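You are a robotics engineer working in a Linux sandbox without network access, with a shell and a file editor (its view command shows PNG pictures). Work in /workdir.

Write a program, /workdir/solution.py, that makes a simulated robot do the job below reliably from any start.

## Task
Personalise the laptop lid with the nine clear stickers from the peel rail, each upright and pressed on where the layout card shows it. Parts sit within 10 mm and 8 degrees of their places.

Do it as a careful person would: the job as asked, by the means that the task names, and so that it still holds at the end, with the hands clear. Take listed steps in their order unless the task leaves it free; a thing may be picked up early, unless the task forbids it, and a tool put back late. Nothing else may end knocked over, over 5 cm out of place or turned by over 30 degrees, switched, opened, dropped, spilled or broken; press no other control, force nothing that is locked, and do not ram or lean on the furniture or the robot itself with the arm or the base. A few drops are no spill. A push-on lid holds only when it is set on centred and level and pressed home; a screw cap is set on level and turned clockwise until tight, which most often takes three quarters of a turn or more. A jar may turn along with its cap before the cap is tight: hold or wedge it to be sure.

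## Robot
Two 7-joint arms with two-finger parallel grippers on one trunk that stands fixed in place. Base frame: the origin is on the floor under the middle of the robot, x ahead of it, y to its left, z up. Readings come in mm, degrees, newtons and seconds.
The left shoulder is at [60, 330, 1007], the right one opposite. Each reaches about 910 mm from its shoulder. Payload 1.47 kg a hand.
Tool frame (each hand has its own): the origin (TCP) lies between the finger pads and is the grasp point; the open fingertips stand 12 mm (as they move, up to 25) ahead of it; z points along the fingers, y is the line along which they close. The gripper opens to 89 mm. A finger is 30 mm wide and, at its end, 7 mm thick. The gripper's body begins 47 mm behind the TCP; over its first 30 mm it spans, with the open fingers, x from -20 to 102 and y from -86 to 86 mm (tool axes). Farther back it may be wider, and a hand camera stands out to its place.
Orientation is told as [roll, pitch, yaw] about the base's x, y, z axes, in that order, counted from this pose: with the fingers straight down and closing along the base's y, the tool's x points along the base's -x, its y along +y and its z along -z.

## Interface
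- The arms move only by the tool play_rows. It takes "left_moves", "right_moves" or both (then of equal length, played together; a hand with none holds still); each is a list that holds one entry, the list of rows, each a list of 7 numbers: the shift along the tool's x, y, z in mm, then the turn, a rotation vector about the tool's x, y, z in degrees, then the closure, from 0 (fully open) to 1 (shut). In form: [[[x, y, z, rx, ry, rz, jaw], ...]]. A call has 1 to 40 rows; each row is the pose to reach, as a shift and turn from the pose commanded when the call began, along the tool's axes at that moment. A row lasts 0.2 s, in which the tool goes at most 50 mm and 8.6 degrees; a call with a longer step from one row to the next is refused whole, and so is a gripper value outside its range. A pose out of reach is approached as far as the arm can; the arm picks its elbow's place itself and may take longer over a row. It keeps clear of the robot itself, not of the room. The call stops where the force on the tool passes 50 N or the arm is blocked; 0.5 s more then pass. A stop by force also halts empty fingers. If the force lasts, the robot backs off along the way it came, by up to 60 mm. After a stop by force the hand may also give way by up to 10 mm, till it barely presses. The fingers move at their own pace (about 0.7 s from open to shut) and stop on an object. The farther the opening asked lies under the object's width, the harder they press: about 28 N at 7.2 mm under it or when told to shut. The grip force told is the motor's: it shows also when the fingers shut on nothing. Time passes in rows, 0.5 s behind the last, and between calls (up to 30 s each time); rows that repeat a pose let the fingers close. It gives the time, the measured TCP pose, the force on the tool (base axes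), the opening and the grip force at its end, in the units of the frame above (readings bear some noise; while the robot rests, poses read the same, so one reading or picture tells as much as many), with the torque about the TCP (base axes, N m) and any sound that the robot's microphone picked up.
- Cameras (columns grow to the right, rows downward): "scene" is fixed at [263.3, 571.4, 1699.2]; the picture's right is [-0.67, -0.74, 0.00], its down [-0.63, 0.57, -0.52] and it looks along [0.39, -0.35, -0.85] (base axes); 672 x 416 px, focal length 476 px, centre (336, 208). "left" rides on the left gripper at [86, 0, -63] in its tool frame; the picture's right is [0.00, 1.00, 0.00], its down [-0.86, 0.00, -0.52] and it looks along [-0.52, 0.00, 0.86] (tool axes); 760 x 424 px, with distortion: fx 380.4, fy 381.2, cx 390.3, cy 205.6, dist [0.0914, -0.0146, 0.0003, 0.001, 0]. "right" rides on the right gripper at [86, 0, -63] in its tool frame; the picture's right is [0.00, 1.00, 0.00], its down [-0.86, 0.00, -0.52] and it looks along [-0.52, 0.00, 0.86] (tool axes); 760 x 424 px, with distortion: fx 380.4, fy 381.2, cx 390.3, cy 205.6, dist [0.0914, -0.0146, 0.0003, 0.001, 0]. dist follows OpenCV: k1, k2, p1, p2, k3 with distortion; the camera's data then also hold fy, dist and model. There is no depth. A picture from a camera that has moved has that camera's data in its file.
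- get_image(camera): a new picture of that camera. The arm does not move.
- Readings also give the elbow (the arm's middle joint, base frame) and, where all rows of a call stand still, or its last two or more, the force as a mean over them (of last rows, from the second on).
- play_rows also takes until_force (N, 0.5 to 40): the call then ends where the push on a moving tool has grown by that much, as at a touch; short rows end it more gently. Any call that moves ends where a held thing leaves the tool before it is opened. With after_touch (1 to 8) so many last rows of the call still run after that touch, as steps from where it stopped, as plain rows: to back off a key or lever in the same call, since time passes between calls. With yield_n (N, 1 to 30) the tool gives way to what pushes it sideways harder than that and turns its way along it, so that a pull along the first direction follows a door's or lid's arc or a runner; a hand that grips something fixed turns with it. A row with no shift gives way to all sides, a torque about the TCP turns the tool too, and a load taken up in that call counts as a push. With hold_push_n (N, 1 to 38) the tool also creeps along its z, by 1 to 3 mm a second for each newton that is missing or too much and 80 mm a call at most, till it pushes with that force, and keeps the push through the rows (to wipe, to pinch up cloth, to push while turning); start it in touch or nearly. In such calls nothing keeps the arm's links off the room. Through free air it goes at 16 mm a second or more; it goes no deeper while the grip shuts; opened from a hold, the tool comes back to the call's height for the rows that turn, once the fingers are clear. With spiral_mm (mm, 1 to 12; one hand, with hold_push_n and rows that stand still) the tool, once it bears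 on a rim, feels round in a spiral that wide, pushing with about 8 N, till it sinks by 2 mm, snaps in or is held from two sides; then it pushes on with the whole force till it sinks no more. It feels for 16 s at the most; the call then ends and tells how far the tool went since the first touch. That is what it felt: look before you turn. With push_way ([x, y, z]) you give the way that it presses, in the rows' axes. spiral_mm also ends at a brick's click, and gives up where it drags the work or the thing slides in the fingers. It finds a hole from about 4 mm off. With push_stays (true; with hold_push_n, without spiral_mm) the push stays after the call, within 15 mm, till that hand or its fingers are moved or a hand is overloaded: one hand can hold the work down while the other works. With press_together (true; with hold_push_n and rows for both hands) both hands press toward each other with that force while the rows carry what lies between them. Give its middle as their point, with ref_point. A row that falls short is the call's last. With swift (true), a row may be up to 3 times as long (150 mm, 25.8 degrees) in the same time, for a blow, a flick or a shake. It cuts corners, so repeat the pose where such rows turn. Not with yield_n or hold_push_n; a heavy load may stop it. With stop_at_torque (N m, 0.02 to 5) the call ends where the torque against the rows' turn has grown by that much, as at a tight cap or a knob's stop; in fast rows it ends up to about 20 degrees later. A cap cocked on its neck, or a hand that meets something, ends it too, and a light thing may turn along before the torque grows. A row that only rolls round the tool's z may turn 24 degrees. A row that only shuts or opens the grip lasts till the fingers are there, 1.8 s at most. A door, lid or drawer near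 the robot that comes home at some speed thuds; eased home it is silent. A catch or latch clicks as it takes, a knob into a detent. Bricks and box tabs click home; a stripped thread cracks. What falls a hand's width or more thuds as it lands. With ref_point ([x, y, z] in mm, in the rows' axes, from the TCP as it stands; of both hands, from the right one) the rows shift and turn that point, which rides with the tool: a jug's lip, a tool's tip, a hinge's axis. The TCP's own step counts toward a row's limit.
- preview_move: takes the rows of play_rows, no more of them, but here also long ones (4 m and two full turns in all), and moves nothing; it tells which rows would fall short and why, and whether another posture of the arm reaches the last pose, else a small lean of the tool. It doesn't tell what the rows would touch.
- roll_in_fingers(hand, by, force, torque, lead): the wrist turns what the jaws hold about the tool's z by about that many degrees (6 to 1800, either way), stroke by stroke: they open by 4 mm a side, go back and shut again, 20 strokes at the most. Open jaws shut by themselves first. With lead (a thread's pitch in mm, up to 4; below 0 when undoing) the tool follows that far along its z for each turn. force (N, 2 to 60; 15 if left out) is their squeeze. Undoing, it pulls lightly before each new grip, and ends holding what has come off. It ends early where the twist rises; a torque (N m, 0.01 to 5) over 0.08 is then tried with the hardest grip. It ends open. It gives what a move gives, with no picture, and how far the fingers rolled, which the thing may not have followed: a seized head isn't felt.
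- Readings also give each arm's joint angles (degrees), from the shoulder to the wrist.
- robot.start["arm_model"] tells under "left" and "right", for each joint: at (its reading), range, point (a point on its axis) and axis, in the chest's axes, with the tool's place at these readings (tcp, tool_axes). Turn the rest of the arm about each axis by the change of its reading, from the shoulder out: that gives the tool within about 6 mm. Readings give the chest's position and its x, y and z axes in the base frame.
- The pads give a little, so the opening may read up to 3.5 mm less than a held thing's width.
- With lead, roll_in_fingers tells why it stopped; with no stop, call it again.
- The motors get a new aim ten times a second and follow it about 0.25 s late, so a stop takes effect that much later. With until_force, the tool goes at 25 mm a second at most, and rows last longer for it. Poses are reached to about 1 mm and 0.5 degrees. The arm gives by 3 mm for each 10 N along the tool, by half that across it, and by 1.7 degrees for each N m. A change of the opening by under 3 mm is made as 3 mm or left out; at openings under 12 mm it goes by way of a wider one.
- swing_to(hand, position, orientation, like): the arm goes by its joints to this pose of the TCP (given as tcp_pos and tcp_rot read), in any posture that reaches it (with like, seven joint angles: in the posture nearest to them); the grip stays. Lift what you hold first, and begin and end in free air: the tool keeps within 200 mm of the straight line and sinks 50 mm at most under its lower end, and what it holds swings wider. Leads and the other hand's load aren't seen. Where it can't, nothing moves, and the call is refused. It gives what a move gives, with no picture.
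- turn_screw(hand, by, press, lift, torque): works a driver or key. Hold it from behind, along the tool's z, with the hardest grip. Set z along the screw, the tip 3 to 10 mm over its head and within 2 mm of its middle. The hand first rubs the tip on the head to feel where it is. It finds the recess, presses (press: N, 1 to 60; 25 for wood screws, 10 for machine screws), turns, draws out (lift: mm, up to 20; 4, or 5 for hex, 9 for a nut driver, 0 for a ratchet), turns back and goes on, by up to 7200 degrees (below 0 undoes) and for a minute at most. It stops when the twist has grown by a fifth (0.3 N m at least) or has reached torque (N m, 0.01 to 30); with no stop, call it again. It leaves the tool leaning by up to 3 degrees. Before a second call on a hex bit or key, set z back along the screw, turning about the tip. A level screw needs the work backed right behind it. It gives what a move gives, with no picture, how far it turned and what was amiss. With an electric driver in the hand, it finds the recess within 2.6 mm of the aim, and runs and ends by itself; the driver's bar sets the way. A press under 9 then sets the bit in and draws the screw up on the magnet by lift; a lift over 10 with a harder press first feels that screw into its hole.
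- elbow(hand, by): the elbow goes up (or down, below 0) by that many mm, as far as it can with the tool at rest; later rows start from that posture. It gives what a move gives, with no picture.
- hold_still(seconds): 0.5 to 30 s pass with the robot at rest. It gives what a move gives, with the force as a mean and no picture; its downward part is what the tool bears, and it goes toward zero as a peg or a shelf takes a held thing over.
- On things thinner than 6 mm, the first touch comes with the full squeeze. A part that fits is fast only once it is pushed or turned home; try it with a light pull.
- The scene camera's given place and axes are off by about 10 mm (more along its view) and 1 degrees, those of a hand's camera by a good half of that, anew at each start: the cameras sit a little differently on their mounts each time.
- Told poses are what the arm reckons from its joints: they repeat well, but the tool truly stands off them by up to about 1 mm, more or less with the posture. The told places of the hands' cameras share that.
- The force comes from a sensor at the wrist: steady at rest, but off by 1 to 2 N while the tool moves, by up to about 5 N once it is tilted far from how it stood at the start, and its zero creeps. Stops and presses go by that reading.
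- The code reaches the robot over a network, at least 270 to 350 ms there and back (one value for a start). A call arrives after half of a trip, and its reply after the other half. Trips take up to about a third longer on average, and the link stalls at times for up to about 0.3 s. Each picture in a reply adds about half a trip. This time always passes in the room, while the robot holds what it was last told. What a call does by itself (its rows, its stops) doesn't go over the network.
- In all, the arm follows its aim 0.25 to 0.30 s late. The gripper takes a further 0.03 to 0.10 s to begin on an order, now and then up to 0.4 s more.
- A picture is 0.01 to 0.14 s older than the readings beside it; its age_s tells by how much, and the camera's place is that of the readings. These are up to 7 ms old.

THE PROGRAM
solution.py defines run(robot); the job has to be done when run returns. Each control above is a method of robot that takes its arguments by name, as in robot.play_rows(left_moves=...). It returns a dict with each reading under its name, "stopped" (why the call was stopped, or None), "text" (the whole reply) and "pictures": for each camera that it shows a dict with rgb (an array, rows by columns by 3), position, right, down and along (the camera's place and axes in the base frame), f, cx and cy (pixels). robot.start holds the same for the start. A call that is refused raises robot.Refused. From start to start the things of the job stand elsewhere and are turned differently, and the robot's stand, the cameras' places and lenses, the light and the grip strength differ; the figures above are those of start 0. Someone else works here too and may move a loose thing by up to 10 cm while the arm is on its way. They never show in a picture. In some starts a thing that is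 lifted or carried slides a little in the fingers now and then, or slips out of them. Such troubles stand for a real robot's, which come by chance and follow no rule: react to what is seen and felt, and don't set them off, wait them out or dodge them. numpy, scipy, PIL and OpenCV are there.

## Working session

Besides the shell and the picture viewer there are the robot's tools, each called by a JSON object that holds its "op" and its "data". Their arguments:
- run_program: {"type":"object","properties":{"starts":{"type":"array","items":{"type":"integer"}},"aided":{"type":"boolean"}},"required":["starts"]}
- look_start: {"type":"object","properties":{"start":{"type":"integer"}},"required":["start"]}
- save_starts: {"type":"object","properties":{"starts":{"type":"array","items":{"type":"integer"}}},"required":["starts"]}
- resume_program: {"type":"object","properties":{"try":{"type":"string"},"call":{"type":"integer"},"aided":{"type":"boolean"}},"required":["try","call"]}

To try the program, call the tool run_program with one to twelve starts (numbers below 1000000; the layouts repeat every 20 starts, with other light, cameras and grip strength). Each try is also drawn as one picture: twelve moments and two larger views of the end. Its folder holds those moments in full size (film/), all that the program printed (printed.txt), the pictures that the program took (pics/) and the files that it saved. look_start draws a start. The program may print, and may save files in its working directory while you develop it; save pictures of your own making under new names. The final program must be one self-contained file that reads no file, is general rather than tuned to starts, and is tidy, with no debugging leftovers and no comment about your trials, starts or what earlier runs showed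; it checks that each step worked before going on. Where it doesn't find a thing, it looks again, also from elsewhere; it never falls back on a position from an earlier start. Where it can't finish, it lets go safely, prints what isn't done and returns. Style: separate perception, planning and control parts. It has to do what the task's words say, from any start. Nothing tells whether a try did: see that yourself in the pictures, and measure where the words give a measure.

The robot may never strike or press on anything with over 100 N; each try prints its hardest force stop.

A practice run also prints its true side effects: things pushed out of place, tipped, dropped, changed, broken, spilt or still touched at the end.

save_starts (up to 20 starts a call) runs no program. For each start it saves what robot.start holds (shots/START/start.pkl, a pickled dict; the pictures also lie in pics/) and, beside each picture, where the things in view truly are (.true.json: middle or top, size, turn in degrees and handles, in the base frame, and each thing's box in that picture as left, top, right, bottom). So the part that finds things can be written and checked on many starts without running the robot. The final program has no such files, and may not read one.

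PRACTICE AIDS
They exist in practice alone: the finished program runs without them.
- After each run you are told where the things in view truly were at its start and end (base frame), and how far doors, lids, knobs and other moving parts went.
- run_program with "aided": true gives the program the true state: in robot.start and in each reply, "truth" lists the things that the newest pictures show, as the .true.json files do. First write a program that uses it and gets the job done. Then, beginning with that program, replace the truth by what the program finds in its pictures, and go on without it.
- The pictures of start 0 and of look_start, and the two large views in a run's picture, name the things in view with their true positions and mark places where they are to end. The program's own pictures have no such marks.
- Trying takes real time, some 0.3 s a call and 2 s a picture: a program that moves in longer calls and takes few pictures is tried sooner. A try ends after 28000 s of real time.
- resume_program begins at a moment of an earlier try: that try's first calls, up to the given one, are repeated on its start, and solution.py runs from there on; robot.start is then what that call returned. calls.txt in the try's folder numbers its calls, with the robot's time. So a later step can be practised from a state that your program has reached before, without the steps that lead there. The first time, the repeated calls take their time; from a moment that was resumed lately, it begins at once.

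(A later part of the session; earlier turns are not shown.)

```bash
cd /workdir/dev; grep -h '##' ../runs/012*/printed.txt; grep -h '^left' ../runs/012_start0/printed.txt | cut -c1-200
```

```text
## letter n (7, 75, 0, 0, 13, 'low') OK [10.  2.] 
##    [577, 207, 787] -90.0 t8 [777, 797] F[-0.3, 0.1, 0.7] w0.3 dz 1.9 
##    [580, 207, 778] -91.0 t1 [778, 779] F[-0.1, 0.2, 0.5] w12.8 
##    [580, 207, 778] -91.0 t1 [778, 779] F[-0.1, 0.2, 0.4] w12.8
## sun (7, 75, 0, 2, 13, 'low') OK [7. 1.] 
##    [576, 251, 786] -90.0 t0 [778, 795] F[-0.1, 0.5, 1.2] w0.3 dz 1.6 
##    [577, 251, 779] -90.0 t3 [777, 781] F[-0.1, 0.3, 0.4] w12.8 
##    [577, 251, 779] -90.0 t3 [777, 781] F[0, 0, 0.6] w12.8
## letter d (7, 75, 0, -2, 13, 'low') OK [0. 1.] 
##    [576, 296, 786] -90.0 t1 [777, 795] F[-0.2, 0.3, 0.9] w0.3 dz 0.2 
##    [573, 296, 785] -90.0 t3 [777, 793] F[-0.2, 0.5, 0.8] w12.8 
##    [570, 296, 778] -90.0 t0 [778, 778] F[-0.1, 0.4, 0.7] w12.8
## letter r (10, 75, 0, 0, 13, 'low') FAIL [  24. -399.] 
##    [594, -59, 810] -93.0 t0 [810, 810] F[0, 0.4, 0.6] w0.0 dz -6.0 
##    [594, -59, 810] -93.0 t0 [810, 810] F[0.4, 0.4, 3.3] w12.8 
##    [594, -59, 810] -93.0 t0 [810, 810] F[0.9, 0.3, 2.2] w13.1
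## letter r (10, 92, 0, 0, 16, 'press') FAIL [  24. -399.] 
##    [594, -59, 810] -93.0 t0 [810, 810] F[0.2, -0.2, 0.4] w0.0 dz -6.0 
##    [594, -59, 810] -93.0 t0 [810, 810] F[0.2, -0.1, 0.3] w16.0
##    [594, -59, 810] -93.0 t0 [810, 810] F[-0.5, -0.1, 1.2] w16.0
##    [594, -59, 810] -93.0 t0 [810, 810] F[5.1, -0.3, 7.1] w16.8 
##    [594, -59, 810] -93.0 t0 [810, 810] F[0.1, -0.1, 0.3] w16.0
## letter n (7, 92, 0, 0, 16, 'press') OK [-1. -3.] 
##    [628, 202, 786] -90.0 t0 [777, 795] F[-0.1, 0, 0.8] w0.3 dz -1.3 
##    [624, 202, 785] -90.0 t0 [777, 793] F[0, 0, 0.4] w16.1
##    [622, 202, 784] -90.0 t0 [777, 791] F[0.5, 0.2, 1.1] w16.1
##    [619, 202, 778] -90.0 t0 [777, 778] F[4.5, -0.1, 6.4] w16.7 
##    [619, 202, 778] -90.0 t0 [777, 778] F[0.1, 0.1, 0.3] w16.1
## sun (10, 92, 0, 0, 16, 'press') OK [ 3. -9.] 
##    [628, 240, 787] -90.0 t6 [777, 797] F[0.1, 0.4, 0.6] w0.3 dz 3.0 
##    [627, 240, 787] -91.0 t21 [777, 797] F[0.2, 0, 0.3] w16.1
##    [624, 241, 781] -90.0 t0 [777, 785] F[0, 0.2, 0.9] w16.1
##    [623, 241, 778] -90.0 t0 [777, 778] F[4, 0.2, 6.3] w16.4 
##    [623, 241, 778] -90.0 t0 [777, 778] F[0.4, 0.1, 0.2] w16.1
## letter d (7, 90, 0, 0, 20, 'press') FAIL [ -29. -307.] 
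##    [591, -12, 810] -99.0 t0 [810, 810] F[0.4, 0, 0.6] w0.0 dz -6.0 
##    [591, -12, 810] -99.0 t0 [810, 810] F[0.3, 0, 0.5] w20.1
##    [591, -12, 810] -99.0 t0 [810, 810] F[0.5, 0.1, 0.6] w20.1
##    [591, -12, 810] -99.0 t0 [810, 810] F[5.2, 0.8, 7.4] w20.8 
##    [591, -12, 810] -99.0 t0 [810, 810] F[0.1, -0.1, 0.3] w20.1
## letter d (7, 92, 0, 0, 16, 'press') FAIL [ -29. -307.] 
##    [591, -12, 810] -99.0 t0 [810, 810] F[0.3, 0.3, 0.8] w0.0 dz -6.0 
##    [591, -12, 810] -99.0 t0 [810, 810] F[0.3, 0.3, 0.7] w16.1
##    [591, -12, 810] -99.0 t0 [810, 810] F[0.2, -0.4, 1.7] w16.1
##    [591, -12, 810] -99.0 t0 [810, 810] F[4.7, 0.4, 7.4] w16.7 
##    [591, -12, 810] -99.0 t0 [810, 810] F[0.5, 0, 0.4] w16.1
## letter n (7, 75, 0, 0, 13, 'low') OK [8. 0.] 
##    [577, 206, 786] -90.0 t2 [777, 795] F[-0.6, 1.3, 0.1] w0.3 dz 1.6 
##    [578, 205, 780] -90.0 t4 [777, 782] F[0.2, 0.6, -0.2] w12.8 
##    [578, 205, 780] -90.0 t4 [777, 782] F[0.1, 0.4, 0] w12.8
## sun (7, 75, 0, 0, 13, 'flat') OK [10. -1.] 
##    [577, 249, 787] -90.0 t7 [777, 797] F[-0.2, 0.8, 0] w0.3 dz 2.9 
##    [580, 249, 778] -89.0 t1 [777, 778] F[-0.2, 0.4, 0.4] w12.8 
##    [580, 249, 778] -89.0 t1 [777, 778] F[0.3, 0.5, -0.3] w12.8
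## letter d (5, 75, 0, 0, 13, 'low') OK [7. 0.] 
##    [575, 295, 786] -90.0 t0 [777, 795] F[0.1, 0.4, 0.3] w0.3 dz -1.0 
##    [577, 295, 779] -90.0 t2 [777, 781] F[0, 0.6, 0.2] w12.8 
##    [577, 295, 780] -90.0 t4 [778, 782] F[-0.1, 0.5, 0] w12.8
## letter r (10, 75, 0, 0, 13, 'low') FAIL [-18.   0.] 
##    [577, 341, 787] -90.0 t7 [777, 797] F[0, 0.6, 0.2] w0.3 dz 2.2 
##    [576, 341, 786] -89.0 t18 [777, 795] F[-0.1, 0.5, 0] w12.8 
##    [552, 340, 785] -90.0 t15 [777, 792] F[0.4, 0.7, -0.1] w12.8
## letter r (10, 92, 0, 0, 16, 'press') OK [0. 0.] 
##    [578, 340, 786] -90.0 t0 [777, 795] F[0.3, 0.3, 0.2] w0.3 dz 2.5 
##    [574, 340, 786] -90.0 t5 [777, 795] F[-0.1, 0.8, 0.1] w16.0
##    [572, 340, 784] -90.0 t0 [777, 790] F[-0.6, 0.5, 0.1] w16.0
##    [570, 340, 778] -90.0 t0 [777, 778] F[4.4, 0.9, 7.9] w16.8 
##    [570, 340, 778] -90.0 t0 [777, 778] F[0.2, 1.1, -0.1] w16.0
## fir (12, 75, 0, 0, 13, 'low') FAIL [  -6. -485.] 
##    [564, -100, 810] -105.0 t0 [810, 810] F[0.1, 0.7, 2.1] w0.0 dz -6.0 
##    [564, -100, 810] -105.0 t0 [810, 810] F[0.2, 0.4, 3.1] w13.3 
##    [564, -100, 810] -105.0 t0 [810, 810] F[1, 0.2, 1.5] w13.3
## fir (12, 92, 0, 0, 16, 'press') FAIL [  -6. -485.] 
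##    [564, -100, 810] -105.0 t0 [810, 810] F[0.4, 0.8, 0.6] w0.0 dz -5.1 
##    [564, -100, 810] -105.0 t0 [810, 810] F[-0.8, 0.8, 2.6] w15.6
##    [564, -100, 810] -105.0 t0 [810, 810] F[-1, 0.6, 1.5] w15.6
##    [564, -100, 810] -105.0 t0 [810, 810] F[4.8, 0.3, 7.4] w16.8 
##    [564, -100, 810] -105.0 t0 [810, 810] F[0.4, 0.7, -0.2] w16.0
## letter n (7, 85, 0, 0, 13, 'low') OK [1. 0.] 
##    [628, 205, 787] -90.0 t3 [777, 796] F[-0.1, 0.3, 0.2] w0.4 dz 1.4 
##    [625, 205, 786] -90.0 t6 [777, 795] F[-0.2, 0.2, 0.1] w12.7 
##    [621, 205, 778] -90.0 t0 [777, 778] F[0.1, 0, 0.1] w12.7
## sun (10, 85, 0, 0, 13, 'low') OK [5. 0.] 
##    [628, 251, 786] -90.0 t0 [777, 795] F[0.2, 0.1, 0.4] w0.4 dz 1.6 
##    [628, 251, 786] -89.0 t16 [777, 794] F[0.1, 0, 0] w12.7 
##    [625, 250, 780] -90.0 t4 [777, 782] F[0.1, 0, 0.2] w12.7
## letter d (7, 68, 0, 0, 13, 'low') OK [1. 0.] 
##    [626, 295, 786] -90.0 t0 [777, 794] F[-0.4, 0, 1.4] w0.4 dz 1.8 
##    [624, 295, 784] -90.0 t3 [777, 791] F[-0.3, 0.1, 0.5] w12.7 
##    [621, 295, 778] -90.0 t0 [777, 778] F[0, 0.1, 0.2] w12.7
## letter r (10, 68, 0, 0, 13, 'low') FAIL [ -19. -420.] 
##    [601, -80, 810] -89.0 t0 [810, 810] F[-0.4, 0.3, 2.4] w0.0 dz -6.0 
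##    [601, -80, 810] -89.0 t0 [810, 810] F[0, 0.3, 3.2] w13.1 
##    [601, -80, 810] -89.0 t0 [810, 810] F[1, 0.3, 2] w13.1
## letter r (10, 92, 0, 0, 16, 'press') FAIL [ -19. -420.] 
##    [601, -80, 810] -89.0 t0 [810, 810] F[0, 0, 0.2] w0.0 dz -6.0 
##    [601, -80, 810] -89.0 t0 [810, 810] F[-0.7, -0.1, 2.5] w15.6
##    [601, -80, 810] -89.0 t0 [810, 810] F[-0.9, 0.1, 1.9] w15.6
##    [601, -80, 810] -89.0 t0 [810, 810] F[4.6, 0.1, 7.7] w16.7 
##    [601, -80, 810] -89.0 t0 [810, 810] F[-0.1, -0.1, 0] w16.0
left t 10.6 pos [564.6, 92.0, 927.4] rot [-10.1, 0.0, 87.1] F [0.1, 0.2, 0.3] w 0.3 g 23.6 q [34.6, 12.6, -8.6, 110.8, -2.9, 47.5, -64.7] stop None 
left t 14.9 pos [552.6, 205.6, 814.6] rot [-15.2, 0.1, 90.0] F [-0.3, 0.3, 0.5] w 0.3 g 23.6 q [26.8, 14.1, -11.9, 133.2, -3.5, 18.3, -71.1] stop None 
left t 29.5 pos [560.7, 42.1, 926.1] rot [-9.8, 0.2, 87.0] F [0.2, 0.2, 0.7] w 0.3 g 23.8 q [26.8, 16.5, 5.0, 105.4, -7.7, 49.7, -57.0] stop None 
left t 34.4 pos [552.0, 249.2, 815.4] rot [-15.0, 0.1, 90.2] F [0.7, 0.3, 0.6] w 0.3 g 23.1 q [12.1, 12.2, -2.6, 135.3, -6.3, 17.7, -74.4] stop None 
left t 49.4 pos [557.0, -7.7, 925.8] rot [-9.8, -0.1, 86.5] F [0.2, 0.3, 0.6] w 0.3 g 23.3 q [22.0, 21.8, 16.1, 98.5, -14.2, 53.0, -49.1] stop None 
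left t 54.7 pos [552.1, 295.2, 811.5] rot [-14.7, -0.2, 89.9] F [0.1, 0.5, 0.6] w 0.3 g 23.7 q [-1.4, 12.1, 5.1, 136.4, -7.2, 17.0, -80.0] stop None 
left t 64.5 pos [513.5, -53.4, 940.4] rot [-10.3, 0.1, 86.9] F [0.1, 0.2, 0.5] w 30.1 g 0.0 q [22.5, 20.6, 22.8, 98.6, -17.6, 55.5, -40.4] stop None 
left t 70.4 pos [552.7, 340.5, 811.5] rot [-14.8, -0.1, 90.1] F [0.0, 0.2, 0.6] w 0.0 g 22.9 q [-8.2, 12.0, 6.5, 136.7, -3.4, 16.6, -88.8] stop None 
left t 82.5 pos [561.6, 340.4, 811.8] rot [2.1, 0.0, 90.1] F [-0.1, 0.0, 0.1] w 0.0 g 21.3 q [-8.5, 20.0, 7.6, 118.3, -3.8, 44.1, -88.4] stop None 
left t 95.0 pos [536.5, 339.8, 907.0] rot [3.0, 0.1, 89.9] F [0.2, -0.2, 0.1] w 16.0 g 0.1 q [-9.6, 7.3, 8.7, 117.9, -1.2, 57.9, -90.3] stop None 
```

```bash
cd /workdir/dev; ls; cat lib.py; cat kin.py; cat mk.sh; cat vis.py; cat mont.py
```

```text
e1.py
e2.py
e3.py
e4.py
e5.py
e6.py
e7.py
e8.py
e9.py
kin.py
lib.py
mk.sh
mont.py
vis.py
import numpy as np, cv2, pickle
from scipy.spatial.transform import Rotation as Rot
R0 = np.diag([-1.0, 1.0, -1.0])
def rpy_to_R(rpy): return Rot.from_euler('xyz', rpy, degrees=True).as_matrix() @ R0
def R_to_rpy(R): return Rot.from_matrix(R @ R0).as_euler('xyz', degrees=True)
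def Rz(a): return Rot.from_euler('z', a, degrees=True).as_matrix()
def Ry(a): return Rot.from_euler('y', a, degrees=True).as_matrix()
def pinch_R(yaw, dip, side):
    """tool z points along heading yaw, dipped; side=+1: camera on the left"""
    a = np.radians(dip)
    z = np.array([np.cos(a), 0, -np.sin(a)]); y = side*np.array([np.sin(a), 0, np.cos(a)])
    return Rz(yaw) @ np.column_stack([np.cross(y, z), y, z])
def look_R(yaw, dip):
    """camera on the robot's side/below; tool z dipped by dip (90=straight down)"""
    return Rz(yaw) @ Ry(dip-90) @ R0
class Rob:
    def __init__(s, robot):
        s.r = robot; s.last = robot.start; s.cmd = {}; s.jaw = {}; s.n=0; s.truth=None
        for h in ('left', 'right'):
            s.cmd[h] = s.meas(h); s.jaw[h] = float(np.clip(1 - s.last[h+'_width']/89.0, 0, 1))
    def meas(s, h): return np.array(s.last[h+'_tcp_pos'], float), rpy_to_R(s.last[h+'_tcp_rot'])
    def rows(s, h, way, step=45, turn=8):
        p0, Rc = s.cmd[h]; rows = []; p, R, j = p0, Rc, s.jaw[h]
        for w in way:
            q = p if w[0] is None else np.array(w[0], float); Q = R if w[1] is None else w[1]
            k = j if len(w) < 3 or w[2] is None else w[2]
            rv = Rot.from_matrix(R.T @ Q).as_rotvec()
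            n = max(1, int(np.ceil(max(np.linalg.norm(q-p)/step, np.degrees(np.linalg.norm(rv))/turn))))
            for i in range(1, n+1):
                t = i/n; Ri = R @ Rot.from_rotvec(rv*t).as_matrix()
                rows.append((p+(q-p)*t, Ri, k))
            p, R, j = q, Q, k
        return rows
    def go(s, h, way, step=45, turn=8, quiet=False, **kw):
        rows = s.rows(h, way, step, turn)
        while rows:
            part, rows = rows[:40], rows[40:]
            p0, Rc = s.cmd[h]
            rr = [[*map(float, Rc.T @ (p-p0)), *map(float, Rot.from_matrix(Rc.T @ R).as_rotvec(degrees=True)), float(j)] for p, R, j in part]
            s.last = s.r.play_rows(**{h+'_moves': [rr]}, **kw)
            s.jaw[h] = part[-1][2]
            if s.last['stopped'] or kw.get('hold_push_n') or np.linalg.norm(s.meas(h)[0]-part[-1][0])>8:
                s.cmd[h] = s.meas(h)
                if s.last['stopped']: break
            else: s.cmd[h] = part[-1][:2]
        if not quiet: s.say(h)
        return s.last
    def say(s, h):
        l = s.last
        print(h, 't', l['clock'], 'pos', l[h+'_tcp_pos'], 'rot', l[h+'_tcp_rot'], 'F', l[h+'_wrist_force'], 'w', l[h+'_width'], 'g', l[h+'_gripper_force'], 'q', l[h+'_joint angles'], 'stop', l['stopped'], l.get('sound',''))
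    def swing(s, h, p, R, **kw):
        s.last = s.r.swing_to(hand=h, position=list(map(float, p)), orientation=list(map(float, R_to_rpy(R))), **kw)
        s.cmd[h] = s.meas(h); s.say(h)
    def pic(s, cam, name=None):
        r = s.r.get_image(camera=cam); p = r['pictures'][cam]
        if name:
            cv2.imwrite(name+'.png', p['rgb'][:, :, ::-1]); pickle.dump(p, open(name+'.pkl', 'wb'))
        s.truth = r.get('truth')
        return p
def tr(b, key):
    for t in (b.truth or []):
        if key in t['name']: print('     ', t['name'], t['centre'], t.get('size'), t.get('yaw'), t.get('tilt'), t.get('foot_top_z'))
def J(w): return 1 - w/89.0
class Kin:
    def __init__(s, start, h):
        m = start['arm_model'][h]; C = np.array(start['chest axes']).T; o = np.array(start['chest position'])
        s.q0 = np.array(m['at']); s.lim = np.array(m['range'])
        s.pt = np.array(m['point']) @ C.T + o; s.ax = np.array(m['axis']) @ C.T
        s.ax /= np.linalg.norm(s.ax, axis=1, keepdims=True)
        s.tcp = C @ m['tcp'] + o; s.R = Rot.from_matrix(C @ np.array(m['tool_axes']).T).as_matrix()
        s.K = np.array([[[0,-a[2],a[1]],[a[2],0,-a[0]],[-a[1],a[0],0]] for a in s.ax]); s.K2 = s.K @ s.K
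    def fk(s, q):
        d = np.radians(q - s.q0)
        Rs = np.eye(3) + np.sin(d)[:,None,None]*s.K + (1-np.cos(d))[:,None,None]*s.K2
        R = np.eye(3); t = np.zeros(3); P = np.empty((7,3)); A = np.empty((7,3))
        for i in range(7):
            P[i] = R @ s.pt[i] + t; A[i] = R @ s.ax[i]
            R = R @ Rs[i]; t = P[i] - R @ s.pt[i]
        return R @ s.tcp + t, R @ s.R, P, A
    def ik(s, p, R, q, it=60, margin=3):
        q = np.array(q, float)
        for _ in range(it):
            x, Q, P, A = s.fk(q)
            e = np.r_[p-x, 300*cv2.Rodrigues(R @ Q.T)[0].ravel()]
            if np.abs(e).max() < 0.5: return q
            J = np.vstack([np.cross(A, x-P).T, 300*A.T])
            dq = np.degrees(J.T @ np.linalg.solve(J @ J.T + 100*np.eye(6), e))
            q = np.clip(q + dq*min(1, 25/np.abs(dq).max()), s.lim[:,0]+margin, s.lim[:,1]-margin)
        return None
#!/bin/bash
cat /workdir/dev/lib.py /workdir/dev/kin.py "$1" > /workdir/solution.py
import numpy as np, cv2, pickle
def project(p, X):
    X = np.asarray(X, float) - p['position']
    z = X @ p['along']; x = X @ p['right']/z; y = X @ p['down']/z
    if 'dist' in p:
        k1,k2,p1,p2,k3 = p['dist']; r2 = x*x+y*y; g = 1+r2*(k1+r2*(k2+r2*k3))
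        x, y = x*g+2*p1*x*y+p2*(r2+2*x*x), y*g+p1*(r2+2*y*y)+2*p2*x*y
    return np.stack([p['f']*x+p['cx'], p.get('fy',p['f'])*y+p['cy']], -1)
def rect(p, o, u, v, w, h, s):
    a, b = np.meshgrid((np.arange(int(w*s))+.5)/s-w/2, h/2-(np.arange(int(h*s))+.5)/s)
    uv = project(p, np.array(o)+a[...,None]*u+b[...,None]*v).astype(np.float32)
    return cv2.remap(p['rgb'], uv[...,0], uv[...,1], cv2.INTER_CUBIC)
import sys,cv2,numpy as np,glob,os
d=sorted(glob.glob('/workdir/runs/*'))[-1] if sys.argv[1]=='-' else glob.glob('/workdir/runs/'+sys.argv[1]+'*')[0]
mode=sys.argv[2]; names=sys.argv[3:]
ims=[]
for n in names:
    im=cv2.imread(f'{d}/{n}.png')
    if mode=='cw': im=cv2.resize(cv2.rotate(im,cv2.ROTATE_90_CLOCKWISE)[200:560,0:330],None,fx=1.5,fy=1.5,interpolation=cv2.INTER_CUBIC)
    elif mode=='ccw': im=cv2.resize(cv2.rotate(im,cv2.ROTATE_90_COUNTERCLOCKWISE)[200:560,94:],None,fx=1.5,fy=1.5,interpolation=cv2.INTER_CUBIC)
    elif mode=='flip': im=im[::-1,::-1].copy()
    im=np.ascontiguousarray(im)
    cv2.putText(im,n,(5,20),0,.7,(0,255,255),2); ims.append(im)
nc=3 if mode in('cw','ccw') else 2
H=max(i.shape[0] for i in ims);W=max(i.shape[1] for i in ims)
ims=[cv2.copyMakeBorder(i,0,H-i.shape[0],0,W-i.shape[1],0) for i in ims]
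while len(ims)%nc: ims.append(np.zeros_like(ims[0]))
cv2.imwrite('/workdir/viz/a.png',np.vstack([np.hstack(ims[i:i+nc]) for i in range(0,len(ims),nc)]))
```

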